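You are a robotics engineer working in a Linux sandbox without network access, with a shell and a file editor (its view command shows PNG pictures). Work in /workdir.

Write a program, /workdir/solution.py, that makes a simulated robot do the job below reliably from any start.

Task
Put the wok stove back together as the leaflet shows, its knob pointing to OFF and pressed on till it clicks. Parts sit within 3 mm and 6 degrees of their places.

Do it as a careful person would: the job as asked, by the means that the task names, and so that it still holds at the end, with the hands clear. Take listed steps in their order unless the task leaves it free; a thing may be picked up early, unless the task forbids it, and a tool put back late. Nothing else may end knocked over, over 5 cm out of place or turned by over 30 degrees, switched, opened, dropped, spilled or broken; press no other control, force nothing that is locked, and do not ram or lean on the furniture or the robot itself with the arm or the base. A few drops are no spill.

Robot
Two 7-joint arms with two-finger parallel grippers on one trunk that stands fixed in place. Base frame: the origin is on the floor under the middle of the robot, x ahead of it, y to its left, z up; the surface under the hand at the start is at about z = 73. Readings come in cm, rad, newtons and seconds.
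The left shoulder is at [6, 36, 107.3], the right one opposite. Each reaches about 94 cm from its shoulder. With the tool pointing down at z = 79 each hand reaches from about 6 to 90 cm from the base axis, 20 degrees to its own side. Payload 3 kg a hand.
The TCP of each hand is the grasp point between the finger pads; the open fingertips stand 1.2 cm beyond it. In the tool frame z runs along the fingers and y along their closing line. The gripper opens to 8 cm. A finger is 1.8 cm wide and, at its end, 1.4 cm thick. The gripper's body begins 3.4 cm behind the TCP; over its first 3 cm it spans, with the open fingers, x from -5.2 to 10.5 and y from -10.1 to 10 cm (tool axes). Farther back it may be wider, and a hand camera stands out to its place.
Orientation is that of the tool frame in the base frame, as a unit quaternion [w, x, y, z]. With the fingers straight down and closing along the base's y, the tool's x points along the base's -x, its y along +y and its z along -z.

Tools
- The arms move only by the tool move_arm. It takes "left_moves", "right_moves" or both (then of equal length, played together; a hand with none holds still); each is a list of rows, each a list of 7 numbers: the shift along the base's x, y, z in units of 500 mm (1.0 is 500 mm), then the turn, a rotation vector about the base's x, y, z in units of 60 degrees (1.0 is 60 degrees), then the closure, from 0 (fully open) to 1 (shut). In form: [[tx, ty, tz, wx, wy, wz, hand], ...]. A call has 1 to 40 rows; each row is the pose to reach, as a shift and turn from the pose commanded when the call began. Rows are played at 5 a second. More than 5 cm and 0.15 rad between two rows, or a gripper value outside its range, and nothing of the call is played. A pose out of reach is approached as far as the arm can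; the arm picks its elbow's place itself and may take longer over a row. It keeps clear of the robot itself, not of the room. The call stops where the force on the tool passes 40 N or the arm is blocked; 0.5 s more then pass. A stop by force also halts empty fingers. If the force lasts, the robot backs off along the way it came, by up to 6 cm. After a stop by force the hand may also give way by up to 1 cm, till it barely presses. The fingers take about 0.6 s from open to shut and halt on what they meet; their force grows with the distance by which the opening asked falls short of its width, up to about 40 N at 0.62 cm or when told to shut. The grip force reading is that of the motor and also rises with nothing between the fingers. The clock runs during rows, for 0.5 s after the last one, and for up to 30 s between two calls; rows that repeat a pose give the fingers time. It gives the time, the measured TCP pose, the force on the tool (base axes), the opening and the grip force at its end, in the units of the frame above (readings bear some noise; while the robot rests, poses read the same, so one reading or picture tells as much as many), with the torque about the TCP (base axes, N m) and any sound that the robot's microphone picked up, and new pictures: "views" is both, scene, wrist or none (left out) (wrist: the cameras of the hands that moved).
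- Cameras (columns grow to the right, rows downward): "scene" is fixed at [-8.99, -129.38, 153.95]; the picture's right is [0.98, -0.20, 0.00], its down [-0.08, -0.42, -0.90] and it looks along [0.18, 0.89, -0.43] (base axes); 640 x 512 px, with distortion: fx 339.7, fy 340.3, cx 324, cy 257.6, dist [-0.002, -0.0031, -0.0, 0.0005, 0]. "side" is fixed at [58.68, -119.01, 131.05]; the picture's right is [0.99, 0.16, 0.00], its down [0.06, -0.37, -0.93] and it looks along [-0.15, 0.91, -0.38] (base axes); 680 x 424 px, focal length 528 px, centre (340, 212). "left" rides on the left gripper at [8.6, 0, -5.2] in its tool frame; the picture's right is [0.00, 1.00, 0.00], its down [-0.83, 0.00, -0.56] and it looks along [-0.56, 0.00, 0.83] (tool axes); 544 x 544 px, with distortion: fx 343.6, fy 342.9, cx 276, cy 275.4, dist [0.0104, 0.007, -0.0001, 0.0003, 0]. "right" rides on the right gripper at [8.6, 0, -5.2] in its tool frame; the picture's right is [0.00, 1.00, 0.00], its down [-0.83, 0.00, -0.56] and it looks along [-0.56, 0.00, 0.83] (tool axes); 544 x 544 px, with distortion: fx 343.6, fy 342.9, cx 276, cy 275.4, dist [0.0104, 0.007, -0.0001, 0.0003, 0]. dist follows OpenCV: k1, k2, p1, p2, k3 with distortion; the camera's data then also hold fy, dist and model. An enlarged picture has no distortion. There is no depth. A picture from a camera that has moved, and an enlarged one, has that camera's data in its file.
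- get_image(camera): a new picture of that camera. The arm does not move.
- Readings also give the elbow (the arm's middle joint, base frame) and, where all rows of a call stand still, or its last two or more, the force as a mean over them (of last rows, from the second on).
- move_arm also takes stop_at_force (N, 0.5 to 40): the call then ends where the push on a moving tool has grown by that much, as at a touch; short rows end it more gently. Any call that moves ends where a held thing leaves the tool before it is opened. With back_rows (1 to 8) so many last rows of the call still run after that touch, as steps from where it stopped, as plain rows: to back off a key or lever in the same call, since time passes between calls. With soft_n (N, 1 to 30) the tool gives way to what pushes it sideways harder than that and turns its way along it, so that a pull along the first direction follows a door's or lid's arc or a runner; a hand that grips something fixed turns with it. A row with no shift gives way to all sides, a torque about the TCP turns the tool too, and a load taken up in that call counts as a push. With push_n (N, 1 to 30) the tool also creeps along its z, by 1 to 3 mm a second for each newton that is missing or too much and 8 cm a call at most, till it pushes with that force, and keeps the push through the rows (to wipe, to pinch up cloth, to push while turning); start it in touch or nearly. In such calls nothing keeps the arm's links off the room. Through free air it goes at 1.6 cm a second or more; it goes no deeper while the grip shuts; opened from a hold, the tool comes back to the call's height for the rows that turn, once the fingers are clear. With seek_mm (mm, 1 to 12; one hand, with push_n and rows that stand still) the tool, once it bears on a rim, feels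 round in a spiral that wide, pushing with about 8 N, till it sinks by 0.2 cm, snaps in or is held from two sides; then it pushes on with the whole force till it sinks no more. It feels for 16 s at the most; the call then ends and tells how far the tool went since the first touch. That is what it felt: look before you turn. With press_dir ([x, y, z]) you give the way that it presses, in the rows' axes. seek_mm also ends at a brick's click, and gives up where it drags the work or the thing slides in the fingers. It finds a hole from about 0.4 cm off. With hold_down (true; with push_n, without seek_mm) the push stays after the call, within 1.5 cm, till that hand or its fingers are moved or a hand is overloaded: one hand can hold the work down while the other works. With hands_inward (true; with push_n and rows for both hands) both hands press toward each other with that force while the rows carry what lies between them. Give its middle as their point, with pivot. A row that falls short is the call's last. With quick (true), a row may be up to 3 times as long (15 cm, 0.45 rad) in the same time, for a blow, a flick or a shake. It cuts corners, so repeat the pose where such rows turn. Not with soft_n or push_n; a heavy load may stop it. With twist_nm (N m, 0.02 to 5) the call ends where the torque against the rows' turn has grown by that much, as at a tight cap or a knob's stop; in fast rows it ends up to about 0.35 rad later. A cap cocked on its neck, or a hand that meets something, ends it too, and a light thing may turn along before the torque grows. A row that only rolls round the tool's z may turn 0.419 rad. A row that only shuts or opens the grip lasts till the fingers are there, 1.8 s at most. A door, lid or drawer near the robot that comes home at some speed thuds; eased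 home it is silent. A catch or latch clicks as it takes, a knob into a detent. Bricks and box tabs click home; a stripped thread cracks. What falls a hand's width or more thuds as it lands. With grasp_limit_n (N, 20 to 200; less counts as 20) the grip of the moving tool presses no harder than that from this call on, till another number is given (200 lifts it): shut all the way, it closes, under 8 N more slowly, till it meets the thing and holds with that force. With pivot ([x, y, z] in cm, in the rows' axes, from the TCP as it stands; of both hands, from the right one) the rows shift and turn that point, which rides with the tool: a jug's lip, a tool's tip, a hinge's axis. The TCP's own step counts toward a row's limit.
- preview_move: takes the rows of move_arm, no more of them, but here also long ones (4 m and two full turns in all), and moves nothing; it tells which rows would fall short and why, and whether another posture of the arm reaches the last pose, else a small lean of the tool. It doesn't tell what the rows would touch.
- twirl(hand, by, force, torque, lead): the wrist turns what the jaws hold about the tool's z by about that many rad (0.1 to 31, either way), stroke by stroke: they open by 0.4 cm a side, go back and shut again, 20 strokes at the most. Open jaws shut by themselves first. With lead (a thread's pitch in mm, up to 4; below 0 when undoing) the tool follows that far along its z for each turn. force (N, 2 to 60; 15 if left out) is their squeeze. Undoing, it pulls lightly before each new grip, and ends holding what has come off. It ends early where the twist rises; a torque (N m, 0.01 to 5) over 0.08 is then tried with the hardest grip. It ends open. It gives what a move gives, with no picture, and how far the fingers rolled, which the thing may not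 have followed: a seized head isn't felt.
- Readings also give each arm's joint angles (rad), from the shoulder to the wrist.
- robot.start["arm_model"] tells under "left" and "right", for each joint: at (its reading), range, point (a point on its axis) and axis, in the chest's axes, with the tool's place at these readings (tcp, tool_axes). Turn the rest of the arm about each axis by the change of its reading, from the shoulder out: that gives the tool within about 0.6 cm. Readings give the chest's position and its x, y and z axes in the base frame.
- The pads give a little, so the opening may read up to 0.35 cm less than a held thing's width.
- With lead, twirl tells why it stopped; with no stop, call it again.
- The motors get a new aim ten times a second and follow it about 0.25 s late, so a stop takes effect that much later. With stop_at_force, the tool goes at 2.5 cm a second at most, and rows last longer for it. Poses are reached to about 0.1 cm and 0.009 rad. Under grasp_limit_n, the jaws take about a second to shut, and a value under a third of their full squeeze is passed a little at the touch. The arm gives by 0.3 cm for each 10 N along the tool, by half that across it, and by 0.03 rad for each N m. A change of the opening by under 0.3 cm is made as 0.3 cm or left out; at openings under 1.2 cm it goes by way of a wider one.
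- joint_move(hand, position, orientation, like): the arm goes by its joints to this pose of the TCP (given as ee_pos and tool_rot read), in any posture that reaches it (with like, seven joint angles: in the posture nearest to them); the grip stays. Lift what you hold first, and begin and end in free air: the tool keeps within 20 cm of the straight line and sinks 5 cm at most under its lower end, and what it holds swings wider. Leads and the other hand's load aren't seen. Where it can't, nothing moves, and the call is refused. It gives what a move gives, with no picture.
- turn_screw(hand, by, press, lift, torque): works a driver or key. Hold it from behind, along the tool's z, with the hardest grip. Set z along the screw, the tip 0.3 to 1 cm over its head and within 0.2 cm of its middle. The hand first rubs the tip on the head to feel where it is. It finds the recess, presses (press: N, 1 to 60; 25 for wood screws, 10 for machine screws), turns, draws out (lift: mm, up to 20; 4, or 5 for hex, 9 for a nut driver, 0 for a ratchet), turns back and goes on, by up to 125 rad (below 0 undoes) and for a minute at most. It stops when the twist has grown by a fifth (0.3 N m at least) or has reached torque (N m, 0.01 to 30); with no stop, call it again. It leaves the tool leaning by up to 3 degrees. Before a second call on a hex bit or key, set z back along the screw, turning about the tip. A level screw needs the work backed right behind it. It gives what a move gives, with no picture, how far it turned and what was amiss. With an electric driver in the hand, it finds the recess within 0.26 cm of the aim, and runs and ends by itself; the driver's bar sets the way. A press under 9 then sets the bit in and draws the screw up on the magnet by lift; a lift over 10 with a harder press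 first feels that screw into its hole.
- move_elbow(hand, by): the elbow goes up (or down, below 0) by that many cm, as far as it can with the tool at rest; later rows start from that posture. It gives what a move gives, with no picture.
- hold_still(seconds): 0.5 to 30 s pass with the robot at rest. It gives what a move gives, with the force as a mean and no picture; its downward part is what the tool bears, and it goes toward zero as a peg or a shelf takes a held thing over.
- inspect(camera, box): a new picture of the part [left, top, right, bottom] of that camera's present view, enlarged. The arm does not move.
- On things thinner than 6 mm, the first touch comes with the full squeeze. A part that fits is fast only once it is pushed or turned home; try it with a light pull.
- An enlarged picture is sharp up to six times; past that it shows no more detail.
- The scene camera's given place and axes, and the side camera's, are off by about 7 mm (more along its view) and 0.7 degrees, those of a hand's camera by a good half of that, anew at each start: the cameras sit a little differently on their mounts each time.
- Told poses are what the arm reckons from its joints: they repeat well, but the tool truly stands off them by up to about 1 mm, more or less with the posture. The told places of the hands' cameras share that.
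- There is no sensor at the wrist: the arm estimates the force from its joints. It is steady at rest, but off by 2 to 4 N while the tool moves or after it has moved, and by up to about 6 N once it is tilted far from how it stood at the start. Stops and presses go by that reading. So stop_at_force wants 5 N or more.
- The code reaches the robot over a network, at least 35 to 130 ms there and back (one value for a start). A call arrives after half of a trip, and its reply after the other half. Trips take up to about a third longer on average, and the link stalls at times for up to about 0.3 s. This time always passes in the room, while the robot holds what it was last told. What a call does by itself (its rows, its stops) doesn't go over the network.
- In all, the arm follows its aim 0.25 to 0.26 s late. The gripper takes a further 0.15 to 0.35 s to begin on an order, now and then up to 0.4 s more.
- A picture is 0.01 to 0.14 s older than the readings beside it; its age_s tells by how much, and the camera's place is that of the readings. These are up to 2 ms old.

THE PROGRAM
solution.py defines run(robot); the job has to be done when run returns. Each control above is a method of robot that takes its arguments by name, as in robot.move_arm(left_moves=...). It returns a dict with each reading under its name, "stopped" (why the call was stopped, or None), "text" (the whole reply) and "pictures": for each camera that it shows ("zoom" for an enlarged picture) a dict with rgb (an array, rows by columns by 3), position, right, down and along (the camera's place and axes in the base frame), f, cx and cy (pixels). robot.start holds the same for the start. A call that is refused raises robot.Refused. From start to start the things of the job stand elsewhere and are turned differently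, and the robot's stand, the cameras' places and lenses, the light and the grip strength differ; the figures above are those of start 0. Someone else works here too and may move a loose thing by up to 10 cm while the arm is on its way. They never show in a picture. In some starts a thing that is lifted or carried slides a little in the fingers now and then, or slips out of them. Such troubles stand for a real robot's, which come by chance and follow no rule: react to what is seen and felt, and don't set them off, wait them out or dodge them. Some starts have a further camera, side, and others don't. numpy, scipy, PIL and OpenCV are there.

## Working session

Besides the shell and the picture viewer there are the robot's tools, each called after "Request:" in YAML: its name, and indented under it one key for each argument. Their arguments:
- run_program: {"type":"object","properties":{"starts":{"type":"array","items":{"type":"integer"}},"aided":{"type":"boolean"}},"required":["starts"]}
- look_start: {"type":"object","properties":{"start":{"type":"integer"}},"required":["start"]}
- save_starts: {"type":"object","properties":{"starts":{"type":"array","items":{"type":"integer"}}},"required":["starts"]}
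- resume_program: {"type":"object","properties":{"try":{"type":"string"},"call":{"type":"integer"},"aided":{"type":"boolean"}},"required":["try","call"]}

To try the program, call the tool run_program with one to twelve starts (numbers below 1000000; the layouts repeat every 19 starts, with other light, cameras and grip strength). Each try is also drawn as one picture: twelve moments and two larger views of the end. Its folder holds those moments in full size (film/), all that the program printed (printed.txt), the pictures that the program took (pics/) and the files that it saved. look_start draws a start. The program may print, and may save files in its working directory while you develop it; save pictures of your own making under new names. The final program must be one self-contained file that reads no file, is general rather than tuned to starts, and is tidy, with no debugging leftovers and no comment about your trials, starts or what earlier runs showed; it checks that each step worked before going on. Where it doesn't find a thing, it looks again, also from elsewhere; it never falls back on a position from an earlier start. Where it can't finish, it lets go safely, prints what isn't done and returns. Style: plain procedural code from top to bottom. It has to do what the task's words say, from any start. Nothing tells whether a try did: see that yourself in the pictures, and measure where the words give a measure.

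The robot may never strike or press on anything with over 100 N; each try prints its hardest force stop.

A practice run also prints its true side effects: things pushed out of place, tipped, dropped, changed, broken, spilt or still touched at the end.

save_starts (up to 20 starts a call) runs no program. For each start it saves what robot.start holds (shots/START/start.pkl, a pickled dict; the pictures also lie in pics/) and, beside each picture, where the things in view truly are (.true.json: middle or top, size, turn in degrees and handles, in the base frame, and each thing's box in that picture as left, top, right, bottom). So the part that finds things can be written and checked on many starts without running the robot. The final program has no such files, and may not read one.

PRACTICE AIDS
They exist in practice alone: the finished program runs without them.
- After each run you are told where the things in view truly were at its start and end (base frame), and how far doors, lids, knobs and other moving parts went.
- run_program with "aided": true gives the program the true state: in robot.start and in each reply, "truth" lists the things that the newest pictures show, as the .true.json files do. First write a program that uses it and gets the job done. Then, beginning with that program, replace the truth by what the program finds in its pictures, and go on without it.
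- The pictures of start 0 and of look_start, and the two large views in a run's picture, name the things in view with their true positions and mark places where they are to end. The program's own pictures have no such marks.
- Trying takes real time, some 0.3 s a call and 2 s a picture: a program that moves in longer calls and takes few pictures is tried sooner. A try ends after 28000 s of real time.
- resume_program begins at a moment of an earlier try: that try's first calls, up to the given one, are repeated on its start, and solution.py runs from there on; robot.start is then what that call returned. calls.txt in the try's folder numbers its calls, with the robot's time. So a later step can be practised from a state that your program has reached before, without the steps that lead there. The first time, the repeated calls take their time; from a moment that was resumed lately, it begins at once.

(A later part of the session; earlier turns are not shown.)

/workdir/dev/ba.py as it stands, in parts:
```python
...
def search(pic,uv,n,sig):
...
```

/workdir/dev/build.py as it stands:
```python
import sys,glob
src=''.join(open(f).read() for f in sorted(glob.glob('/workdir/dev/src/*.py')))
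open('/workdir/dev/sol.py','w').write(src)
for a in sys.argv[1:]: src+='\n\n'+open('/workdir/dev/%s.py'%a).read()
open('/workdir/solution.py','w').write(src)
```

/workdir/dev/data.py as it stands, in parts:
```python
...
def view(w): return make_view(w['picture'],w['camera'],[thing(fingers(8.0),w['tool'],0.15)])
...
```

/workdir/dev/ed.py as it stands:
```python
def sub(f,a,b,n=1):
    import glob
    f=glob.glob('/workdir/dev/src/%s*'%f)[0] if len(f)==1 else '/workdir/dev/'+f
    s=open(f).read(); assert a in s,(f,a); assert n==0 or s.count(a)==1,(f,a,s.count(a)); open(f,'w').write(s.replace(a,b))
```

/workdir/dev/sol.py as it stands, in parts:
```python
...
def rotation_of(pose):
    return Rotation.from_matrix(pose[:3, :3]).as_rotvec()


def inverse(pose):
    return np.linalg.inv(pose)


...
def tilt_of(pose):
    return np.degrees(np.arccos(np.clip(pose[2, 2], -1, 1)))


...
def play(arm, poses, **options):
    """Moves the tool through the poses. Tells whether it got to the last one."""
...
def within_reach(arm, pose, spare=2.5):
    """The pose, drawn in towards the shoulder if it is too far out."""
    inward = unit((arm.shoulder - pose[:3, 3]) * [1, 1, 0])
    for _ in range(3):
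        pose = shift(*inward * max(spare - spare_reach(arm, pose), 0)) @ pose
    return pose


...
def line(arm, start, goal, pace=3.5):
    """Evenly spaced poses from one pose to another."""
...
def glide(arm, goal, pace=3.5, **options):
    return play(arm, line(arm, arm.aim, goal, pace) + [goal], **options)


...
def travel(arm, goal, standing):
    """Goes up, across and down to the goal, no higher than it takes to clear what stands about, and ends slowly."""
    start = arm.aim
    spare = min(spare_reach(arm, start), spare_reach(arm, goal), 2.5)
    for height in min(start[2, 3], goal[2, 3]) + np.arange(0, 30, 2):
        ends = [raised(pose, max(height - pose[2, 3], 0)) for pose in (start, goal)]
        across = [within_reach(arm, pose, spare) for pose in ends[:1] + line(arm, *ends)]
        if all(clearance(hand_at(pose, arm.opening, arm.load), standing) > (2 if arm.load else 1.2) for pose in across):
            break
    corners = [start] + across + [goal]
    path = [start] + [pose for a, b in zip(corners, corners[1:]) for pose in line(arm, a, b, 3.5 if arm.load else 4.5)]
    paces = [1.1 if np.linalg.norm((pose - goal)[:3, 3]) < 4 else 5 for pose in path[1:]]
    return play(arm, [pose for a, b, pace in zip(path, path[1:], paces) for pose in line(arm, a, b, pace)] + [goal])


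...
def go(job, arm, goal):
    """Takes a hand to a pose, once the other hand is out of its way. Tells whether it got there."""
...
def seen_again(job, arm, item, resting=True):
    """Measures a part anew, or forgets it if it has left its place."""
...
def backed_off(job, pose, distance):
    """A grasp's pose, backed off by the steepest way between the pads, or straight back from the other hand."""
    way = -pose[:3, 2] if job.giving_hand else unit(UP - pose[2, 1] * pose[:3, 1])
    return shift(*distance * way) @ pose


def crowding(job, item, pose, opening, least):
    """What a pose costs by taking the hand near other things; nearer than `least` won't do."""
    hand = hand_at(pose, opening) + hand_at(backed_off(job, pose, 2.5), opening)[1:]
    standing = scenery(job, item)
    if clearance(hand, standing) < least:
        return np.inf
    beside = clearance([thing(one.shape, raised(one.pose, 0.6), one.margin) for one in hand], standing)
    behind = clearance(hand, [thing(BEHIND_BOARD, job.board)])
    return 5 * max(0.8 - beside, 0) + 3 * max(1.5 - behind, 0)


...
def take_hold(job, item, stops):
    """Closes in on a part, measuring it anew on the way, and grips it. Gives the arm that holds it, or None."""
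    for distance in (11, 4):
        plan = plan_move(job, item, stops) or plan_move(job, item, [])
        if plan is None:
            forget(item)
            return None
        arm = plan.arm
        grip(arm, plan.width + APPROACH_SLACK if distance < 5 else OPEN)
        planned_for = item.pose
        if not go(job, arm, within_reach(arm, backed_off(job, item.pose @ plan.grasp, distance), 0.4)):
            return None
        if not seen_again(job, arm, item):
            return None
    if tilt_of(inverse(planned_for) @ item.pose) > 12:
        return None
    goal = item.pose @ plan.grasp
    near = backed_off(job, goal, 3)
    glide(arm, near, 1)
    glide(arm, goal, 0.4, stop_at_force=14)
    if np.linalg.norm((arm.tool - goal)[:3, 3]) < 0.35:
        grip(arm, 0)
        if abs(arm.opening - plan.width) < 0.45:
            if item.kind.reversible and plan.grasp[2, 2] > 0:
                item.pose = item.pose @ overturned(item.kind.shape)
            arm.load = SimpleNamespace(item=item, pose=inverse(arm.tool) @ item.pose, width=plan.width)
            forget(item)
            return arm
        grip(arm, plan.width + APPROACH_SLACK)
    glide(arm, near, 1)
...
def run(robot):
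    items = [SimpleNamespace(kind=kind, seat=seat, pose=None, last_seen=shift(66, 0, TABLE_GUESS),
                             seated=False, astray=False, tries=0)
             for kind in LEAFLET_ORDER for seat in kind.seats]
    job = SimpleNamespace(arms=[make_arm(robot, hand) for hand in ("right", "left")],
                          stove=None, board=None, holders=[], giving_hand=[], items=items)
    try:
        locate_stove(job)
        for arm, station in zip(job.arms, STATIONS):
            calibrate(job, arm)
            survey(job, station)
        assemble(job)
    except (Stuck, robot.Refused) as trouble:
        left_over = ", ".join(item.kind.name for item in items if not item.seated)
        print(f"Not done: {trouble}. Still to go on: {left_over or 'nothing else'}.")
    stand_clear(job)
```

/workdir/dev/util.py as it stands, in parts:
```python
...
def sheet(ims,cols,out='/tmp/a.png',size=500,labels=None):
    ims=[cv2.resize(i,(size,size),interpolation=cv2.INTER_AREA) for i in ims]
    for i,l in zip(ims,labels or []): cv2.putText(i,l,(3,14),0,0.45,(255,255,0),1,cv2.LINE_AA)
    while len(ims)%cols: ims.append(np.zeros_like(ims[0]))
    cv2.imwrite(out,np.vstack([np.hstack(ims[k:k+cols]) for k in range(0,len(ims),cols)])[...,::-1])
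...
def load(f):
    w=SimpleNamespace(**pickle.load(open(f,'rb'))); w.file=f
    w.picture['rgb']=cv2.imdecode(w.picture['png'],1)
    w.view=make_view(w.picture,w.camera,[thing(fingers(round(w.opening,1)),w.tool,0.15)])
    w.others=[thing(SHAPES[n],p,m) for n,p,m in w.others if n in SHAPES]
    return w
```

```bash
cd /workdir; python3 dev/odd.py 051 | cut -c1-170 | head -150
```

```text
== 051_start121 layout 7 [445 704s] cpu 63
   [253 415s] STOP row 8 (right hand): force {'right': [-1.5, -1.8, -0.3]}
   [278 441s] END check_rings True
   [442 695s] END check_rings True
== 051_start122 layout 8 [437 680s] cpu 61
   [83 154s]   measure drip pan [0.75] OK [68.21 -1.98 84.86] t0.7 h-0.7 moved [-0.74  0.09 -0.02] 1.0deg
   [196 324s]   measure burner crown [0.01, 0.02] NO [ 65.29 -23.98  74.36] t41.3 h9.8 moved [-1.28  0.88  0.09] 41.3deg
   [196 324s] PICK FAILED burner crown None
   [196 324s] survey (66, -22, 0, -15)
   [253 409s] STOP row 8 (right hand): force {'right': [1.2, -0.4, -0.2]}
   [277 434s] END check_rings True
   [411 645s]   stove 0.52 [69.1  -1.91 81.22] t0.0 h0.2 moved [0.02 0.03 0.  ]
   [415 648s]   stove 0.51 [69.14 -1.88 81.22] t0.0 h0.2 moved [ 0.06  0.07 -0.  ]
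   [434 672s] END check_rings True
== 051_start123 layout 9 [421 661s] cpu 57
   [262 412s] END check_rings True
   [418 653s] END check_rings True
== 051_start124 layout 10 [436 710s] cpu 73
   [93 172s] STOP row 3 (left hand): the force on the tool passed its limit at 40 N (the readings are from after the stop); the commanded pose is now the measured one {'l
   [260 427s] END check_rings True
   [417 679s] STOP row 8 (right hand): force {'right': [1.3, -0.9, 1.9]}
   [418 682s] STOP row 5 (right hand): it sank and bears again, or is held from two sides; the commanded pose is now the measured one {'right': [1.4, 0.8, 4.1]}
   [433 702s] END check_rings True
== 051_start125 layout 11 [428 707s] cpu 81
   [264 420s] END check_rings True
   [385 610s] plan gas knob right w3.8 cost 9.8 yaw 19 lean 40 [-0.   0.   2.2] reach 21.3 (12.0s)
   [389 632s] plan gas knob right w3.8 cost 10.0 yaw 19 lean 40 [ 0.  -0.   2.2] reach 21.2 (12.9s)
   [425 698s] END check_rings True
== 051_start126 layout 12 [451 747s] cpu 70
   Not done: the wok support could not be brought into its seat. Still to go on: wok support, wok support, gas knob.
   [268 440s] END check_rings True
   [325 530s] STOP row 8 (left hand): force {'left': [0.5, -0.7, -1.8]}
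   [349 580s] PICK FAILED wok support None
   [358 594s] PICK FAILED wok support None
   [367 609s] PICK FAILED wok support None
   [376 624s] PICK FAILED wok support None
   [385 638s] PICK FAILED wok support None
   [394 652s] PICK FAILED wok support None
   [403 667s] PICK FAILED wok support None
   [412 681s] PICK FAILED wok support None
   [421 696s] PICK FAILED wok support None
   [430 711s] PICK FAILED wok support None
   [439 725s] PICK FAILED wok support None
   [448 740s] PICK FAILED wok support None
   !! no snap
== 051_start127 layout 13 [441 692s] cpu 69
   [249 399s] STOP row 8 (left hand): force {'left': [0.2, 0.2, 0.5]}
   [276 433s] END check_rings True
   [417 656s]   stove 0.27 [73.93  8.29 81.22] t0.0 h-0.2 moved [-0.1   0.27 -0.  ]
   [438 684s] END check_rings True
== 051_start128 layout 14 [425 704s] cpu 85
   [260 431s] END check_rings True
   [422 696s] END check_rings True
== 051_start129 layout 15 [473 768s] cpu 89
   [144 250s] STOP row 4 (right hand): the held thing left the tool; the commanded pose is now the measured one {'right': [0.8, 0.7, 1.4]}
   [144 250s] DROPPED at [ 76.29 -33.03  89.42] t179.7 h-179.9 picked at [ 76.34 -32.99  76.2 ]
   [149 259s]   measure flame ring [0.81] OK [ 76.38 -37.39  74.21] t0.5 h-64.1 moved [0.08 0.1  0.42] 5.9deg
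   [151 267s] END rummage flame ring [ 76.29 -33.03 170.   -30.  ] [ 76.38 -37.42  74.18] t0.3 h-64.0 7s
   [290 479s] END check_rings True
   [306 510s]   measure wok support [0.8] OK [ 74.54 -11.21  83.04] t0.3 h-44.8 moved [ 0.28 -0.05 -2.04] 0.1deg
   [424 690s] STOP row 6 (right hand): the held thing left the tool; the commanded pose is now the measured one {'right': [-0.9, 0.2, -0.8]}
   [424 690s] DROPPED at [ 54.37 -26.51  78.35] t179.5 h-171.2 picked at [ 54.38 -26.53  75.82]
   [429 700s]   measure gas knob [0.95, 0.67] OK [ 54.2  -26.44  74.1 ] t1.0 h99.3 moved [0.21 0.04 0.31] 5.0deg
   [431 704s] END rummage gas knob [ 54.37 -26.51 170.   -30.  ] [ 54.29 -26.49  74.12] t0.2 h99.2 4s
   [456 745s] STOP row 13 (right hand): force {'right': [-0.9, 0.5, 3.1]}
   [470 760s] END check_rings True
== 051_start130 layout 16 [423 659s] cpu 67
   [254 399s] STOP row 2 (right hand): the force on the tool passed its limit at 51 N (the readings are from after the stop); the commanded pose is now the measured one {
   [263 412s] END check_rings True
   [398 626s]   stove 0.55 [69.17 -2.09 81.19] t0.0 h0.1 moved [0.04 0.02 0.  ]
   [402 630s]   stove 0.53 [69.16 -2.08 81.19] t0.0 h0.1 moved [0.03 0.03 0.  ]
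   [420 651s] END check_rings True
== 051_start131 layout 17 [427 689s] cpu 65
   [262 428s] END check_rings True
   [424 681s] END check_rings True
== 051_start132 layout 18 [421 685s] cpu 74
   [252 406s] END check_rings True
   [343 548s] lower short 0.35 off [-0.1   0.02  0.35] yaw -134 reach 8.9
   [418 677s] END check_rings True
```

```bash
cd /workdir; grep -n -A34 "^\[325 " runs/051_start126/log.txt | cut -c1-200 | head -70; echo; grep -B8 -A6 "^\[93 " runs/051_start124/log.txt | cut -c1-330; sed -n '86,97p' runs/051_start124/calls.txt | cut -c1-300; echo; grep -B8 -A6 "^\[254 " runs/051_start130/log.txt | cut -c1-330;  sed -n '246,258p' runs/051_start130/calls.txt | cut -c1-300
```

```text
134:[325 530s] STOP stopped in row 8 (left hand): the force on the tool changed by as much as was asked; the commanded pose now lies on the row's line, as far along as the tool got {'left': [0.5, -0.7
135-[335 557s] press [ 0.02 -0.07  0.16][-1.5 -4.2 14.9] [ 0.   -0.07  0.16][-1.  -3.6 16.2] [ 0.05 -0.06  0.15][-3.   1.1  6.3] 9
136-[335 557s] lower short 0.15 off [ 0.03 -0.09  0.15] yaw 46 reach 3.8
137-[340 564s]   measure wok support [0.87] OK [76.44  5.12 81.34] t0.0 h45.0 moved [0.09 0.03 0.  ] 0.0deg
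138-[340 564s] SEATED wok support [ 0.09 -0.04  0.  ] t0.0 h-0.0
139-[340 564s] plan wok support left w1.0 cost 0.3 yaw 0 lean 0 [0. 0. 7.] reach 26.1 (0.0s)
140-[340 564s] plan wok support left w1.0 cost 1.2 yaw 0 lean 0 [0. 0. 7.] reach 26.1 (0.0s)
141-[343 570s]   measure wok support [0.8] OK [59.82 28.4  74.34] t0.0 h-0.0 moved [ 0.06 -0.   -0.  ] 0.0deg
142-[343 570s] plan wok support left w1.0 cost 0.9 yaw -0 lean 0 [ 0. -0.  7.] reach 26.0 (0.0s)
143-[346 574s]   measure wok support [0.83] OK [59.81 28.41 74.34] t0.0 h-0.0 moved [-0.01  0.01 -0.  ] 0.0deg
144-[349 580s] PICK FAILED wok support None
145-[349 580s] plan wok support left w1.0 cost 0.0 yaw -0 lean 0 [0. 0. 7.] reach 26.1 (0.0s)
146-[349 580s] plan wok support left w1.0 cost 0.9 yaw -0 lean 0 [0. 0. 7.] reach 26.1 (0.0s)
147-[352 584s]   measure wok support [0.84] OK [59.82 28.42 74.34] t0.0 h-0.0 moved [ 0.01  0.01 -0.  ] 0.0deg
148-[352 584s] plan wok support left w1.0 cost 0.9 yaw -0 lean 0 [0. 0. 7.] reach 26.0 (0.0s)
149-[355 589s]   measure wok support [0.85] OK [59.82 28.42 74.34] t0.0 h-0.1 moved [-0.01 -0.   -0.  ] 0.0deg
150-[358 594s] PICK FAILED wok support None
151-[358 594s] plan wok support left w1.0 cost 0.0 yaw -0 lean 0 [0. 0. 7.] reach 26.1 (0.0s)
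152-[358 594s] plan wok support left w1.0 cost 0.9 yaw -0 lean 0 [0. 0. 7.] reach 26.1 (0.0s)
153-[361 598s]   measure wok support [0.84] OK [59.81 28.43 74.34] t0.0 h-0.0 moved [-0.    0.01 -0.  ] 0.0deg
154-[361 598s] plan wok support left w1.0 cost 0.9 yaw -0 lean 0 [-0.  0.  7.] reach 26.1 (0.0s)
155-[364 603s]   measure wok support [0.86] OK [59.8  28.41 74.34] t0.0 h-0.1 moved [-0.01 -0.01 -0.  ] 0.0deg
156-[367 609s] PICK FAILED wok support None
157-[367 609s] plan wok support left w1.0 cost 0.0 yaw -0 lean 0 [-0.  0.  7.] reach 26.1 (0.0s)
158-[367 609s] plan wok support left w1.0 cost 0.9 yaw -0 lean 0 [-0.  0.  7.] reach 26.1 (0.0s)
159-[370 614s]   measure wok support [0.84] OK [59.81 28.41 74.34] t0.0 h-0.0 moved [ 0.01 -0.01 -0.  ] 0.0deg
160-[370 614s] plan wok support left w1.0 cost 0.9 yaw -0 lean 0 [ 0. -0.  7.] reach 26.1 (0.0s)
161-[373 618s]   measure wok support [0.86] OK [59.83 28.41 74.34] t0.0 h-0.1 moved [ 0.01 -0.    0.  ] 0.0deg
162-[376 624s] PICK FAILED wok support None
163-[376 624s] plan wok support left w1.0 cost 0.0 yaw -0 lean 0 [0. 0. 7.] reach 26.0 (0.0s)
164-[376 624s] plan wok support left w1.0 cost 0.9 yaw -0 lean 0 [0. 0. 7.] reach 26.0 (0.0s)
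165-[379 628s]   measure wok support [0.82] OK [59.79 28.4  74.34] t0.0 h-0.0 moved [-0.03 -0.   -0.  ] 0.0deg
166-[379 628s] plan wok support left w1.0 cost 0.9 yaw -0 lean 0 [0. 0. 7.] reach 26.1 (0.0s)
167-[382 632s]   measure wok support [0.84] OK [59.83 28.41 74.34] t0.0 h-0.1 moved [ 0.04  0.01 -0.  ] 0.0deg
168-[385 638s] PICK FAILED wok support None

[75 139s] plan drip pan left w0.6 cost 0.0 yaw 17 lean 0 [-2.05  7.65  1.8 ] reach 4.6 (0.1s)
[78 145s]   measure drip pan [0.68, 0.69] OK [83.34 34.01 74.31] t0.3 h2.2 moved [0.05 0.01 0.04] 0.2deg
[82 153s] PICKED drip pan 0.48
[85 158s]   measure drip pan [0.66] OK [73.92  3.21 84.84] t0.3 h2.2 moved [-0.15  0.04  0.02] 0.3deg
[86 158s]   stove 0.76 [74.15  3.12 81.24] t0.0 h0.0 moved [0.07 0.02 0.  ]
[89 164s]   measure drip pan [0.64] OK [74.2   3.16 83.79] t0.6 h2.3 moved [ 0.04  0.   -0.01] 0.5deg
[90 164s]   stove 0.75 [74.15  3.13 81.24] t0.0 h0.0 moved [0.07 0.04 0.  ]
[92 171s] lower short 0.04 off [-0.    0.07  0.07] yaw 17 reach 9.9
[93 172s] STOP stopped in row 3 (left hand): the force on the tool passed its limit at 40 N (the readings are from after the stop); the commanded pose is now the measured one {'left': [1.5, -0.2, 1.1]}
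[98 179s]   measure drip pan [0.69, 0.68] OK [74.11  3.16 81.32] t0.5 h0.5 moved [-0.08  0.04  0.24] 0.5deg
[98 179s] SEATED drip pan [-0.04  0.03  0.08] t0.5 h0.5
[98 179s] plan burner base right w2.2 cost 1.6 yaw 30 lean 10 [ 0.   -0.    4.44] reach 4.1 (0.2s)
[98 179s] plan burner base right w2.2 cost 1.6 yaw 30 lean 10 [ 0.   -0.    4.44] reach 4.1 (0.2s)
[104 193s]   measure burner base [0.8] OK [ 82.86 -17.47  74.22] t0.1 h0.3 moved [-0.12 -0.09  0.03] 0.1deg
[104 193s] plan burner base right w2.2 cost 1.5 yaw 45 lean 10 [0.   0.   4.44] reach 3.9 (0.2s)
86 160.5 s inspect
87 162.5 s move_arm
88 163.5 s move_arm
89 163.6 s inspect
90 165.6 s inspect
91 167.0 s move_arm
92 170.6 s move_arm
93 172.5 s move_arm
94 173.7 s move_arm
95 175.7 s move_arm
96 177.6 s move_arm
97 178.6 s move_arm

[221 358s]   measure centre cap [0.78] OK [ 49.52 -25.09  73.71] t34.8 h-0.5 moved [-0.29  0.09  0.06] 0.6deg
[221 358s] plan centre cap right w4.7 cost 0.9 yaw 180 lean 0 [ 0.   -0.    1.45] reach 39.7 (0.2s)
[224 362s]   measure centre cap [0.76] OK [ 49.55 -25.08  73.73] t34.8 h-0.5 moved [0.03 0.01 0.01] 0.0deg
[228 369s] PICKED centre cap 4.59
[231 375s]   measure centre cap [0.72] OK [69.24 -2.34 88.76] t0.5 h-0.7 moved [ 0.14 -0.11 -0.01] 0.4deg
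[232 375s]   stove 0.76 [69.19 -2.11 81.19] t0.0 h0.1 moved [ 0.06  0.   -0.  ]
[235 379s]   measure centre cap [0.68] OK [69.22 -2.11 87.8 ] t0.1 h-0.6 moved [ 0.01  0.04 -0.03] 0.0deg
[236 379s]   stove 0.72 [69.18 -2.11 81.19] t0.0 h0.1 moved [ 0.05  0.   -0.  ]
[254 399s] STOP stopped in row 2 (right hand): the force on the tool passed its limit at 51 N (the readings are from after the stop); the commanded pose is now the measured one {'right': [-0.3, -1.3, 0.6]}
[254 399s] press [ 0.02  0.01 -0.04][-2.5 -0.4 25.4] [ 0.03  0.01 -0.03][-0.3 -0.4 26.4] [-0.02 -0.03 -0.03][-0.3 -1.3  0.6] 12
[254 399s] lower short -0.03 off [-0.02 -0.02 -0.03] yaw 179 reach 9.0
[259 405s]   measure centre cap [0.84] OK [69.26 -2.17 86.09] t0.4 h-0.4 moved [ 0.11 -0.04  0.04] 0.5deg
[259 405s] SEATED centre cap [ 0.09 -0.06  0.02] t0.4 h-0.5
[259 405s] BEGIN check_rings
[262 412s]   stove 0.72 [69.1  -2.14 81.19] t0.0 h0.1 moved [-0.03 -0.03 -0.  ]
[263 412s]   measure ring cap [0.7, 0.7] OK [69.12 -2.17 84.24] t0.2 h-0.3 moved [ 0.02 -0.03 -0.04] 0.2deg
[263 412s] SEATED ring cap [ 0.02 -0.03 -0.04] t0.2 h-0.4
246 391.3 s move_arm
247 392.2 s move_arm
248 393.1 s move_arm
249 394.1 s move_arm
250 395.0 s move_arm
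251 396.0 s move_arm
252 396.9 s move_arm
253 397.8 s move_arm
254 398.9 s move_arm
255 400.8 s move_arm
256 402.8 s move_arm
257 404.3 s move_arm
258 405.2 s move_arm
```

View /workdir/runs/051_start126/film.png

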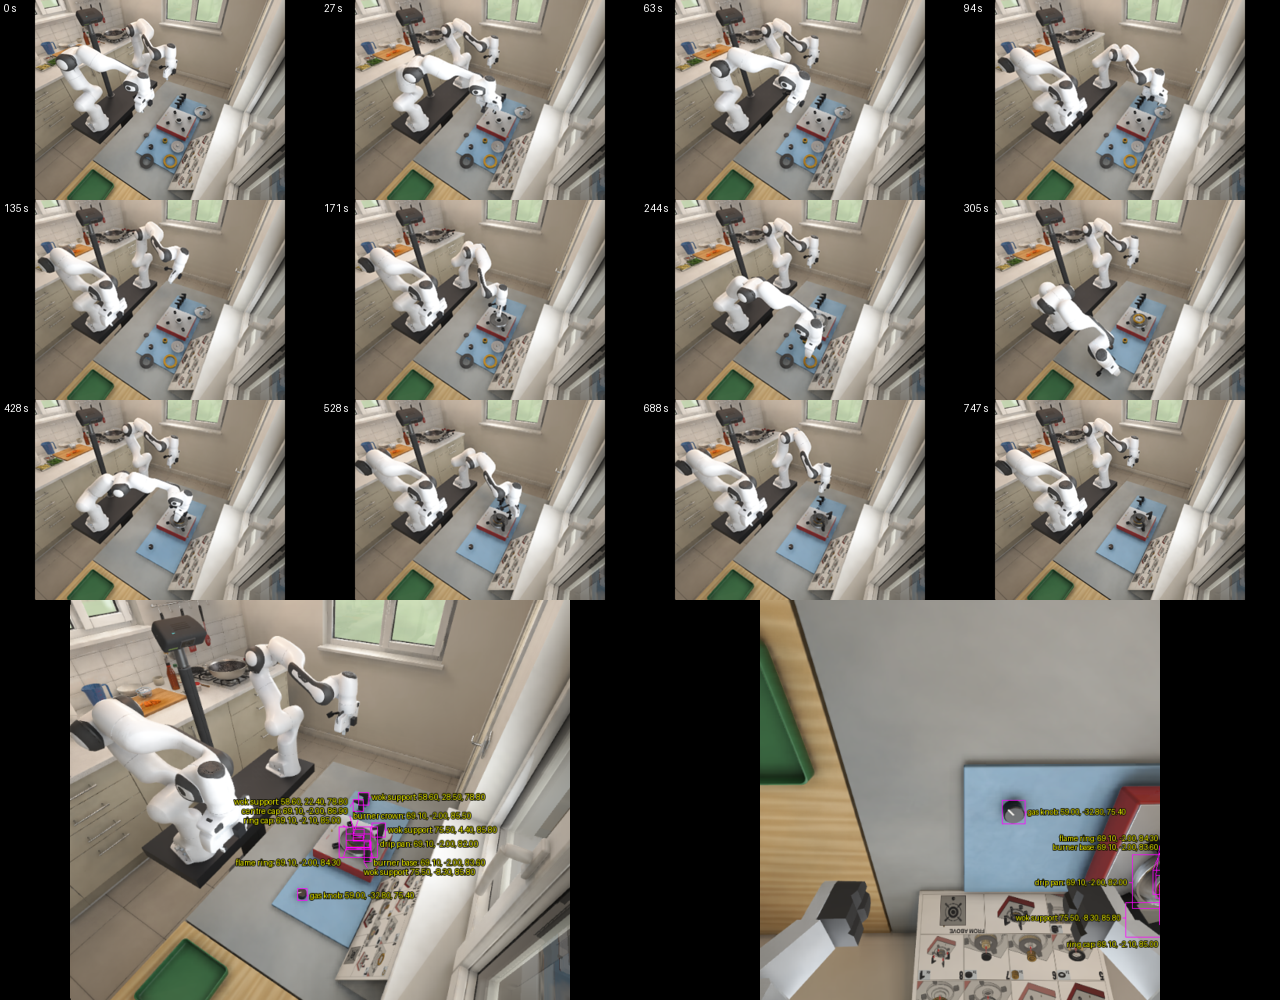

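```bash
cd /workdir; python3 - <<'E'
import pickle,glob,numpy as np
np.set_printoptions(precision=2,suppress=True)
for f in sorted(glob.glob('runs/051_start126/v3[0-6]*wok*.pkl'))+sorted(glob.glob('runs/051_start126/v2[78]*wok*.pkl')):
    d=pickle.load(open(f,'rb')); print(f[-22:],d['hand'],d['held'],d['tool'][:3,3],d['guess'][:3,3],d['tool'][:3,3]-d['guess'][:3,3])
E
sed -n '322,350p' runs/051_start126/calls.txt; grep -n "^\[3[0-3]" runs/051_start126/log.txt | cut -c1-400
```

```text
6/v303_wok_support.pkl left False [59.75 33.88 92.32] [59.76 33.9  74.34] [-0.01 -0.02 17.98]
6/v306_wok_support.pkl left False [59.77 33.87 85.34] [59.78 33.9  74.34] [-0.01 -0.03 11.  ]
6/v314_wok_support.pkl left True [74.28  7.21 91.96] [74.22  7.19 84.96] [0.06 0.02 7.  ]
6/v318_wok_support.pkl left True [74.48  7.38 90.92] [74.29  7.1  84.11] [0.19 0.28 6.81]
6/v340_wok_support.pkl left False [76.58  5.21 94.88] [76.34  5.09 81.34] [ 0.24  0.12 13.54]
6/v343_wok_support.pkl left False [59.85 28.26 91.88] [59.76 28.4  74.34] [ 0.09 -0.14 17.54]
6/v346_wok_support.pkl left False [59.91 28.27 84.91] [59.82 28.4  74.34] [ 0.09 -0.13 10.57]
6/v352_wok_support.pkl left False [59.87 28.25 91.89] [59.81 28.41 74.34] [ 0.06 -0.16 17.55]
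6/v355_wok_support.pkl left False [59.88 28.31 84.86] [59.82 28.42 74.34] [ 0.06 -0.11 10.52]
6/v361_wok_support.pkl left False [59.84 28.25 91.92] [59.82 28.42 74.34] [ 0.02 -0.17 17.58]
6/v364_wok_support.pkl left False [59.88 28.32 84.87] [59.81 28.43 74.34] [ 0.07 -0.11 10.53]
6/v271_wok_support.pkl right False [59.73 17.42 92.37] [59.76 17.4  74.34] [-0.03  0.02 18.03]
6/v274_wok_support.pkl right False [59.63 17.47 85.36] [59.65 17.46 74.34] [-0.02  0.01 11.02]
6/v282_wok_support.pkl right True [ 74.23 -11.2   92.01] [ 74.21 -11.2   84.99] [0.02 0.   7.02]
6/v286_wok_support.pkl right True [ 74.22 -11.    91.15] [ 74.29 -11.14  83.95] [-0.07  0.14  7.2 ]
322 525.6 s move_arm
323 526.6 s move_arm
324 527.6 s move_arm
325 529.8 s move_arm
326 547.8 s move_arm
327 548.9 s move_arm
328 549.9 s move_arm
329 550.9 s move_arm
330 551.9 s move_arm
331 553.0 s move_arm
332 554.0 s move_arm
333 555.0 s move_arm
334 556.0 s move_arm
335 557.1 s move_arm
336 559.3 s move_arm
337 561.4 s move_arm
338 563.0 s move_arm
339 564.0 s move_arm
340 564.1 s inspect
341 565.6 s move_arm
342 569.5 s move_arm
343 569.7 s inspect
344 571.8 s move_arm
345 574.1 s move_arm
346 574.2 s inspect
347 575.6 s move_arm
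348 578.1 s move_arm
349 579.5 s move_arm
350 581.4 s move_arm
6:[30 58s]   measure drip pan [0.16, 0.2] NO [ 82.63 -20.81  71.66] t22.7 h-9.9 moved [ 3.21  1.48 -2.52] 22.7deg
7:[31 58s]   measure drip pan [0.2, 0.22] NO [58.12 -6.91 74.14] t10.8 h-0.1 moved [ 0.85  1.09 -0.04] 10.8deg
8:[32 58s]   measure burner base [0.39, 0.43] NO [ 77.95 -35.61  73.05] t0.5 h-0.0 moved [ 1.2  -0.63 -1.13] 0.5deg
9:[33 58s]   measure burner base [0.76] OK [ 77.85 -22.52  74.15] t0.1 h0.1 moved [-0.2   0.11 -0.03] 0.1deg
126:[303 498s]   measure wok support [0.8] OK [59.78 33.9  74.34] t0.0 h-0.0 moved [ 0.02 -0.   -0.  ] 0.0deg
127:[303 498s] plan wok support left w1.0 cost 0.3 yaw -0 lean 0 [0. 0. 7.] reach 26.6 (0.0s)
128:[306 503s]   measure wok support [0.86] OK [59.8  33.89 74.34] t0.0 h-0.1 moved [ 0.02 -0.   -0.  ] 0.0deg
129:[310 510s] PICKED wok support 1.0
130:[314 517s]   measure wok support [0.79] OK [74.14  7.05 85.15] t0.9 h44.3 moved [-0.08 -0.14  0.19] 1.1deg
131:[315 517s]   stove 0.86 [69.1  -2.09 81.34] t0.0 h-0.0 moved [-0.03 -0.01  0.  ]
132:[318 521s]   measure wok support [0.8] OK [74.33  7.08 84.11] t0.3 h44.9 moved [ 0.04 -0.03 -0.01] 0.1deg
133:[319 521s]   stove 0.88 [69.13 -2.12 81.34] t0.0 h-0.0 moved [ 0.   -0.04  0.  ]
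134:[325 530s] STOP stopped in row 8 (left hand): the force on the tool changed by as much as was asked; the commanded pose now lies on the row's line, as far along as the tool got {'left': [0.5, -0.7, -1.8]}
135:[335 557s] press [ 0.02 -0.07  0.16][-1.5 -4.2 14.9] [ 0.   -0.07  0.16][-1.  -3.6 16.2] [ 0.05 -0.06  0.15][-3.   1.1  6.3] 9
136:[335 557s] lower short 0.15 off [ 0.03 -0.09  0.15] yaw 46 reach 3.8
```

```bash
cd /workdir; grep -n "DROPPED\|PICK\|missing" runs/050_start109/log.txt | cut -c1-160 | sed -n '1,22p'; ls runs/050_start109/*fall*; cat dev/util.py dev/sim.py dev/ed.py; cat /tmp/m.py
```

```text
15:[38 57s] missing ['drip pan', 'wok support', 'wok support', 'wok support', 'wok support']
24:[70 122s] missing []
30:[80 146s] PICKED drip pan 0.31
43:[113 199s] PICKED burner base 2.11
56:[142 243s] PICKED flame ring 1.67
69:[172 290s] PICKED ring cap 2.4
82:[202 335s] PICKED burner crown 3.96
95:[232 387s] PICKED centre cap 4.59
97:[233 388s] DROPPED at [48.77 -6.57 86.6 ] t146.9 h-0.5 picked at [48.82 -6.5  74.86]
106:[252 432s] PICKED centre cap 4.59
125:[301 505s] PICKED wok support 1.0
126:[303 509s] DROPPED on purpose wok support [64.19 16.21 97.93]
130:[316 536s] PICK FAILED wok support None
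133:[319 540s] missing ['wok support', 'wok support']
136:[322 544s] missing ['wok support', 'wok support']
138:[325 553s] missing ['wok support', 'wok support']
142:[332 568s] missing ['wok support', 'wok support']
148:[340 580s] missing ['wok support', 'wok support']
150:[343 590s] missing ['wok support', 'wok support']
156:[352 604s] missing ['wok support', 'wok support']
160:[357 614s] missing ['wok support', 'wok support']
163:[360 620s] missing ['wok support', 'wok support']
runs/050_start109/v306_fall1.pkl
runs/050_start109/v308_fall1.pkl
runs/050_start109/v310_fall1.pkl
runs/050_start109/v313_fall1.pkl
import sys,pickle,json,glob,time; sys.path.insert(0,'/workdir/dev')
import numpy as np, cv2
from sol import *
import sol
np.set_printoptions(precision=2,suppress=True,linewidth=150)
def undist(p):
    if 'dist' not in p: return p
    K=np.array([[p['f'],0,p['cx']-.5],[0,p.get('fy',p['f']),p['cy']-.5],[0,0,1]]); K2=K.copy(); K2[1,1]=p['f']
    q={k:v for k,v in p.items() if k not in('dist','fy')}; q['rgb']=cv2.undistort(p['rgb'],K,np.array(p['dist']),None,K2); return q
MOUNT=shift(8.6,0,-5.2); MOUNT[:3,:3]=np.array([[0,1,0],[-0.8266,0,-0.5628],[-0.5628,0,0.8266]]).T
def mkview(p,err=np.eye(4),opening=8):
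    c=told_camera(p); return make_view(undist(p),c@err,[thing(fingers(opening),c@inverse(MOUNT),0.3)])
def calmat(f):
    p=pickle.load(open(f,'rb')); return shift(p['tx'],p['ty'],p['tz'])@spin([-p['rx'],-p['ry'],-p['rz']])
def draw(view,items,others=(),gain=1.4,scale=1):
    im=cv2.resize((255*(view.rgb/255.)**(1/gain)).astype(np.uint8),None,fx=scale,fy=scale,interpolation=cv2.INTER_CUBIC)
    for shape,pose in items:
        for u in project(view,visible_edges(view,shape,pose,others)[0]):
            u=(u+.5)*scale-.5; cv2.circle(im,(int(u[0]*16),int(u[1]*16)),12,(0,255,0),-1,cv2.LINE_AA,4)
    return np.ascontiguousarray(im[::-1,::-1])
def sheet(ims,cols,out='/tmp/a.png',size=500,labels=None):
    ims=[cv2.resize(i,(size,size),interpolation=cv2.INTER_AREA) for i in ims]
    for i,l in zip(ims,labels or []): cv2.putText(i,l,(3,14),0,0.45,(255,255,0),1,cv2.LINE_AA)
    while len(ims)%cols: ims.append(np.zeros_like(ims[0]))
    cv2.imwrite(out,np.vstack([np.hstack(ims[k:k+cols]) for k in range(0,len(ims),cols)])[...,::-1])
SHAPES={k:v for k,v in vars(sol).items() if k.isupper() and hasattr(v,'edges')}; SHAPES.update({k.name:k.shape for k in LEAFLET_ORDER})
KINDS={k.name:k for k in LEAFLET_ORDER}
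def load(f):
    w=SimpleNamespace(**pickle.load(open(f,'rb'))); w.file=f
    w.picture['rgb']=cv2.imdecode(w.picture['png'],1)
    w.view=make_view(w.picture,w.camera,[thing(fingers(round(w.opening,1)),w.tool,0.15)])
    w.others=[thing(SHAPES[n],p,m) for n,p,m in w.others if n in SHAPES]
    return w
from util import *
KINDS={k.name:k for k in LEAFLET_ORDER}
def truth(s): return json.load(open('/workdir/shots/%d/pics/000_scene.true.json'%(s%19)))['things']
class R: pass
def fake_job(s):
    r=R(); r.start=pickle.load(open('/workdir/shots/%d/start.pkl'%s,'rb'))
    T=truth(s); st=[t for t in T if t['name']=='wok stove'][0]
    stove=shift(st['centre'][0]+1.2,st['centre'][1],81.2)
    items=[]; holders=[]
    for kind in LEAFLET_ORDER:
        ts=[t for t in T if t['name']==kind.name]
        for seat,t in zip(kind.seats,ts):
            c=np.array(t['centre']); h=kind.shape.edges[:,0,2].max()
            P=shift(c[0]+(1.2 if kind is SUPPORT else 0),c[1],c[2]-h/2)
            if t['tilt']>2:
                b=board_under(stove); d=c-b[:3,3]
                ax=np.array([0,np.sign(d[0]),0]) if abs(d[0])-17>abs(d[1])-40 else np.array([-np.sign(d[1]),0,0])
                P=spin_at(c,np.radians(t['tilt'])*ax)@P
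            if kind is KNOB: P=P@turn('z',t['yaw']+180)
            if kind is SUPPORT: holders.append(P)
            items.append(SimpleNamespace(kind=kind,seat=seat,pose=P,seated=False,astray=False,last_seen=P))
    return SimpleNamespace(arms=[make_arm(r,h) for h in('right','left')],stove=stove,board=board_under(stove),holders=holders,giving_hand=[],items=items)
if __name__=='__main__':
    for s in range(19):
        print(s,' | '.join('%s %s%s'%(t['name'].replace('wok ','').replace('burner ','')[:6],','.join('%.0f'%v for v in t['centre'][:2]),' t%d'%t['tilt'] if t['tilt'] else '') for t in truth(s) if 'leaf' not in t['name'] and 'tray' not in t['name'] and 'board' not in t['name']))
def sub(f,a,b,n=1):
    import glob
    f=glob.glob('/workdir/dev/src/%s*'%f)[0] if len(f)==1 else '/workdir/dev/'+f
    s=open(f).read(); assert a in s,(f,a); assert n==0 or s.count(a)==1,(f,a,s.count(a)); open(f,'w').write(s.replace(a,b))
import sys,cv2,numpy as np
fs=sys.argv[2:]; cols=int(sys.argv[1])
ims=[cv2.resize(cv2.imread(f),(500,500),interpolation=cv2.INTER_AREA) for f in fs]
for i,f in zip(ims,fs): cv2.putText(i,f.split('/')[-2][4:]+' '+f.split('/')[-1],(3,14),0,0.45,(0,255,255),1,cv2.LINE_AA)
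while len(ims)%cols: ims.append(np.zeros_like(ims[0]))
cv2.imwrite('/tmp/a.png',np.vstack([np.hstack(ims[k:k+cols]) for k in range(0,len(ims),cols)]))
```

```bash
cd /workdir; sed -n '120,133p' runs/050_start109/log.txt | cut -c1-170; cd dev; python3 - <<'E'
from util import *
ims=[]
for f in sorted(glob.glob('../runs/050_start109/*fall*'))+sorted(glob.glob('../runs/050_start109/v316*')):
    w=load(f); ims.append(w.view.rgb[::-1,::-1].copy()); print(w.view.rgb.shape)
for n in (373,378,383): ims.append(cv2.imread('../runs/049_start120/pics/%d_zoom.png'%n)[::-1,::-1,::-1].copy())
sheet(ims,4,size=400)
E
```

```text
[289 480s] plan wok support left w1.0 cost 0.0 yaw 0 lean 0 [-0. -0.  7.] reach 26.1 (0.0s)
[289 480s] plan wok support left w1.0 cost 3.2 yaw 0 lean 20 [ 0.   -0.    7.24] reach 31.8 (0.3s)
[294 492s]   measure wok support [0.79] OK [59.72 28.35 74.2 ] t0.0 h-0.0 moved [-0.   -0.04 -0.  ] 0.0deg
[294 492s] plan wok support left w1.0 cost 3.2 yaw -0 lean 20 [0.   0.   7.24] reach 31.8 (0.3s)
[297 498s]   measure wok support [0.77] OK [59.68 28.36 74.2 ] t0.0 h0.2 moved [-0.04  0.01 -0.  ] 0.0deg
[301 505s] PICKED wok support 1.0
[303 509s] DROPPED on purpose wok support [64.19 16.21 97.93]
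[313 531s] plan wok support left w1.0 cost 0.2 yaw -0 lean 0 [0. 0. 7.] reach 25.1 (0.0s)
[313 531s] plan wok support left w1.0 cost 0.5 yaw -0 lean 0 [0. 0. 7.] reach 25.1 (0.0s)
[316 536s]   measure wok support [0.24, 0.49] NO [59.75 21.69 74.2 ] t0.0 h-2.5 moved [ 0.03 -1.2  -0.  ] 0.0deg
[316 536s] PICK FAILED wok support None
[316 536s] survey (66, 22, 0, -15)
[319 540s]   measure wok support [0.41, 0.41] NO [59.72 21.67 74.2 ] t0.0 h-3.3 moved [ 0.04 -0.12 -0.  ] 0.0deg
[319 540s] missing ['wok support', 'wok support']
(544, 544, 3)
(544, 544, 3)
(544, 544, 3)
(544, 544, 3)
(544, 544, 3)
```

View /tmp/a.png

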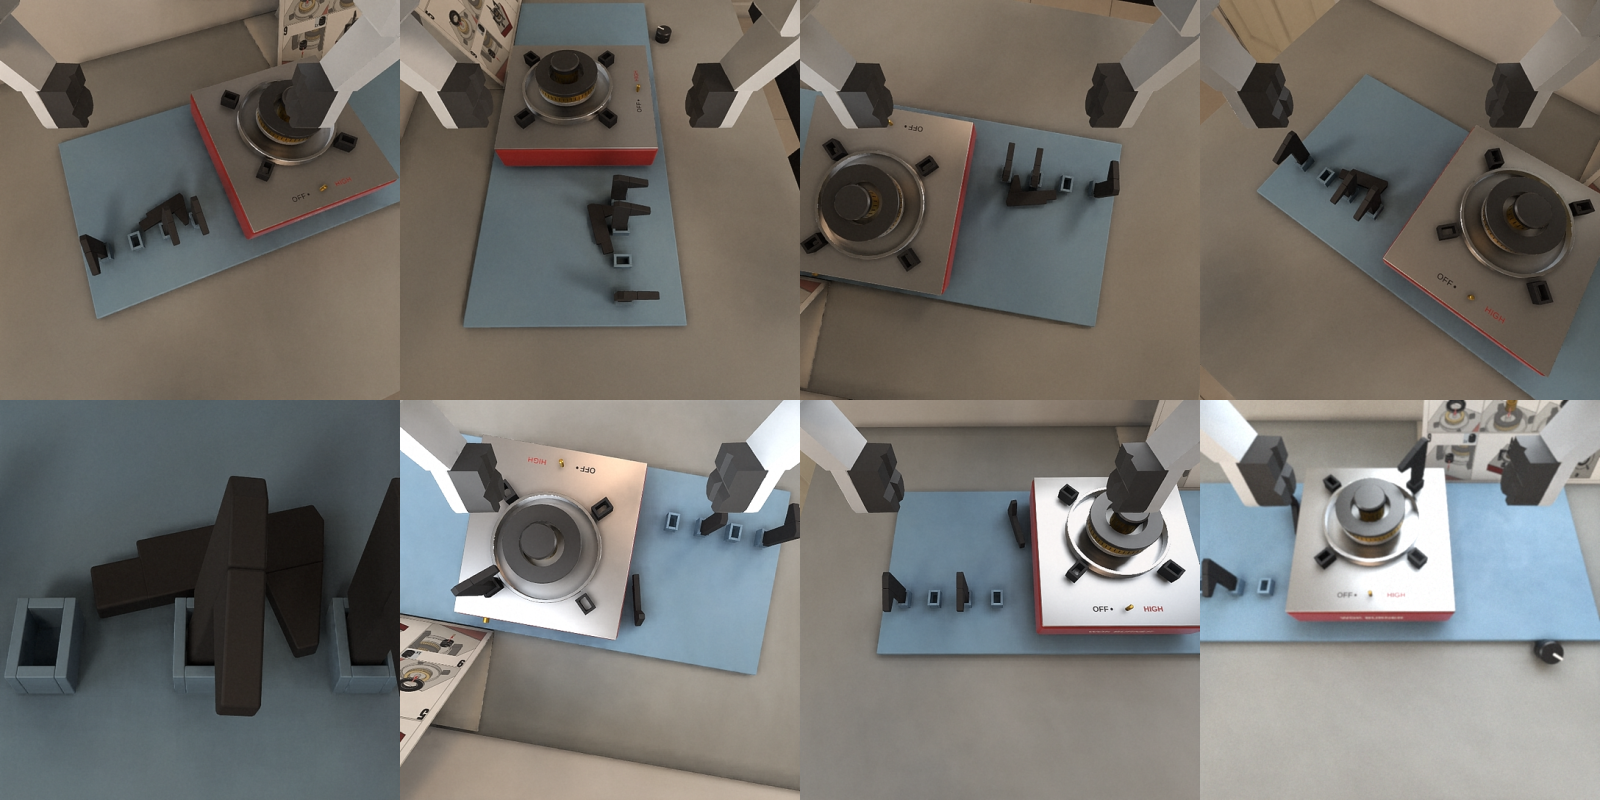

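```bash
cd /workdir; grep -B9 -A1 "DROPPED" runs/049_start120/log.txt | cut -c1-170 | tail -14; python3 - <<'E'
import glob,re,numpy as np,collections
picks=collections.Counter(); drops=collections.Counter(); slides=collections.defaultdict(list)
for d in sorted(glob.glob('runs/0*')):
    n=int(d[5:8])
    if n not in (27,29,31,32,36,45,46,48,49,51): continue
    try: L=open(d+'/log.txt').read().split('\n')
    except: continue
    held=None
    for l in L:
        m=re.search(r'PICKED (\w+ \w+)',l)
        if m: held=m.group(1); picks[held]+=1
        if 'DROPPED' in l and held: drops[held]+=1; held=None
        if 'lower short' in l: held=None
        if held and ' measure '+held in l and 'OK' in l:
            z=float(re.search(r'moved \[(.*?)\]',l).group(1).split()[2])
            if z<-0.3: slides[held].append(round(-z,2))
for k in picks: print(k,picks[k],'drops',drops[k],sorted(slides[k]))
E
```

```text
[133 234s] DROPPED at [ 78.54 -22.94  90.58] t179.7 h-134.7 picked at [ 79.71 -27.41  76.06]
[138 242s]   measure flame ring [0.69, 0.7, 0.71] OK [ 82.78 -30.53  74.15] t0.8 h-163.2 moved [ 0.02  0.01 -0.89] 173.3deg
--
[312 516s] SEATED wok support [-0.07 -0.04  0.  ] t0.0 h0.1
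[312 516s] plan wok support left w1.0 cost 0.3 yaw 0 lean 0 [-0.  0.  7.] reach 21.7 (0.0s)
[312 516s] plan wok support left w1.0 cost 2.4 yaw 0 lean 10 [0.   0.   7.14] reach 24.9 (0.2s)
[316 523s]   measure wok support [0.81] OK [64.66 33.58 74.2 ] t0.0 h-0.2 moved [-0.03  0.04 -0.  ] 0.0deg
[316 523s] plan wok support left w1.0 cost 2.1 yaw -0 lean 10 [ 0.   -0.    7.14] reach 24.9 (0.2s)
[319 528s]   measure wok support [0.8] OK [64.65 33.58 74.2 ] t0.0 h-0.2 moved [-0.01  0.    0.  ] 0.0deg
[323 535s] PICKED wok support 0.99
[324 537s] STOP stopped in row 11 (left hand): the held thing left the tool; the commanded pose is now the measured one {'left': [-0.1, 0.4, -0.8]}
[324 537s] SOUND heard thud
[324 537s] DROPPED at [76.35 16.54 93.83] t170.6 h-144.2 picked at [64.66 33.56 81.32]
[324 537s] survey (80, 12, -170, -35)
drip pan 67 drops 2 [0.35, 0.6, 0.62]
burner base 66 drops 2 []
flame ring 68 drops 4 [0.46]
ring cap 65 drops 2 [0.32]
burner crown 65 drops 2 []
centre cap 66 drops 3 [0.45, 0.62]
wok support 239 drops 2 [0.41, 0.44, 0.51, 0.66, 1.02, 1.13, 1.19, 1.35, 1.36, 1.38, 1.85, 1.99, 2.04]
gas knob 61 drops 4 [1.2, 1.2]
```

```bash
cd /workdir/dev; python3 - <<'E'
from ed import sub
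sub('d','''    return play(arm, [pose for a, b, pace in zip(path, path[1:], paces) for pose in line(arm, a, b, pace)] + [goal])
''','''    if not play(arm, [pose for a, b, pace in zip(path, path[1:], paces) for pose in line(arm, a, b, pace)] + [goal]):
        return False
    if np.linalg.norm((arm.tool - goal)[:3, 3]) > 0.15:
        # A push leaves the robot's commanded pose a little off `aim`, which shows only in free air.
        arm.aim = arm.tool
        glide(arm, goal)
    return True
''')
sub('f','''    """What a pose costs by taking the hand near other things; nearer than `least` won't do."""''',
 '''    """What a pose costs by being near other things or near a grasp that failed; nearer than `least` won't do."""''')
sub('f','''    return 5 * max(0.8 - beside, 0) + 3 * max(1.5 - behind, 0)
''','''    failures = sum(np.linalg.norm((pose - failed)[:3, 3]) < 1 and np.linalg.norm(rotation_of(pose @ inverse(failed))) < 0.3
                   for failed in item.failed_grasps)
    return 5 * max(0.8 - beside, 0) + 3 * max(1.5 - behind, 0) + 2.5 * failures
''')
sub('g','''        planned_for = item.pose
        if not go(job, arm, within_reach(arm, backed_off(job, item.pose @ plan.grasp, distance), 0.4)):
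            return None
        if not seen_again(job, arm, item):
            return None
    if tilt_of(inverse(planned_for) @ item.pose) > 12:
        return None
''','''        planned = item.pose @ plan.grasp
        if not (go(job, arm, within_reach(arm, backed_off(job, planned, distance), 0.4)) and seen_again(job, arm, item)):
            item.failed_grasps.append(planned)
            return None
    if tilt_of(plan.grasp @ inverse(planned) @ item.pose) > 12:
        return None
''')
sub('g','''    glide(arm, near, 1)
    return None
''','''    glide(arm, near, 1)
    item.failed_grasps.append(goal)
    return None
''')
sub('g','seated=False, astray=False, tries=0)','seated=False, astray=False, tries=0, failed_grasps=[])')
sub('sim.py','astray=False,last_seen=P','astray=False,last_seen=P,failed_grasps=[]')
E
python3 build.py debug supdrop
```

```text
(no output)
```

Request:
run_program:
  starts: [126]

```text
start 126: the program ran to its end; ended at 642 s after 366 calls; force stops 0; side effects: none; picture: runs/052_start126/film.png
truly, at the start (base frame, cm): drip pan middle [84.0, 24.2, 75.0], turned 45.0 degrees; burner base middle [77.8, -22.5, 76.5], turned -90.0 degrees; flame ring middle [77.8, -35.5, 74.9], turned -90.0 degrees; ring cap middle [62.3, -43.9, 74.5], turned -77.0 degrees; burner crown middle [66.3, -22.5, 75.5], turned -90.0 degrees; centre cap middle [49.1, -24.7, 74.0], turned -151.0 degrees; wok support middle [58.6, 34.0, 78.8], turned 0.0 degrees; wok support middle [58.6, 28.5, 78.8], turned 0.0 degrees; wok support middle [58.6, 23.0, 78.8], turned 0.0 degrees; wok support middle [58.6, 17.5, 78.8], turned 0.0 degrees; gas knob middle [59.0, -32.8, 75.4], turned 43.0 degrees; wok stove middle [67.9, -2.0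, 78.6], turned -90.0 degrees; blue draining board middle [67.3, -2.0, 74.5], turned -90.0 degrees
truly, at the end (base frame, cm): drip pan middle [69.1, -2.0, 82.0], turned 49.0 degrees; burner base middle [69.1, -2.0, 83.6], turned -90.0 degrees; flame ring middle [69.0, -2.1, 84.3], turned -90.0 degrees; ring cap middle [69.1, -2.1, 85.0], turned -76.0 degrees; burner crown middle [69.1, -2.0, 85.5], turned -90.0 degrees; centre cap middle [69.1, -2.0, 86.9], turned -136.0 degrees; wok support middle [57.3, 33.7, 79.1], turned 0.0 degrees; wok support middle [66.6, 15.6, 74.7], turned 30.0 degrees; wok support middle [58.3, 23.5, 78.7], turned 1.0 degrees; wok support middle [58.5, 17.5, 78.8], turned 0.0 degrees; gas knob middle [59.0, -32.8, 75.4], turned 42.0 degrees
Not done: test. Still to go on: gas knob.
```

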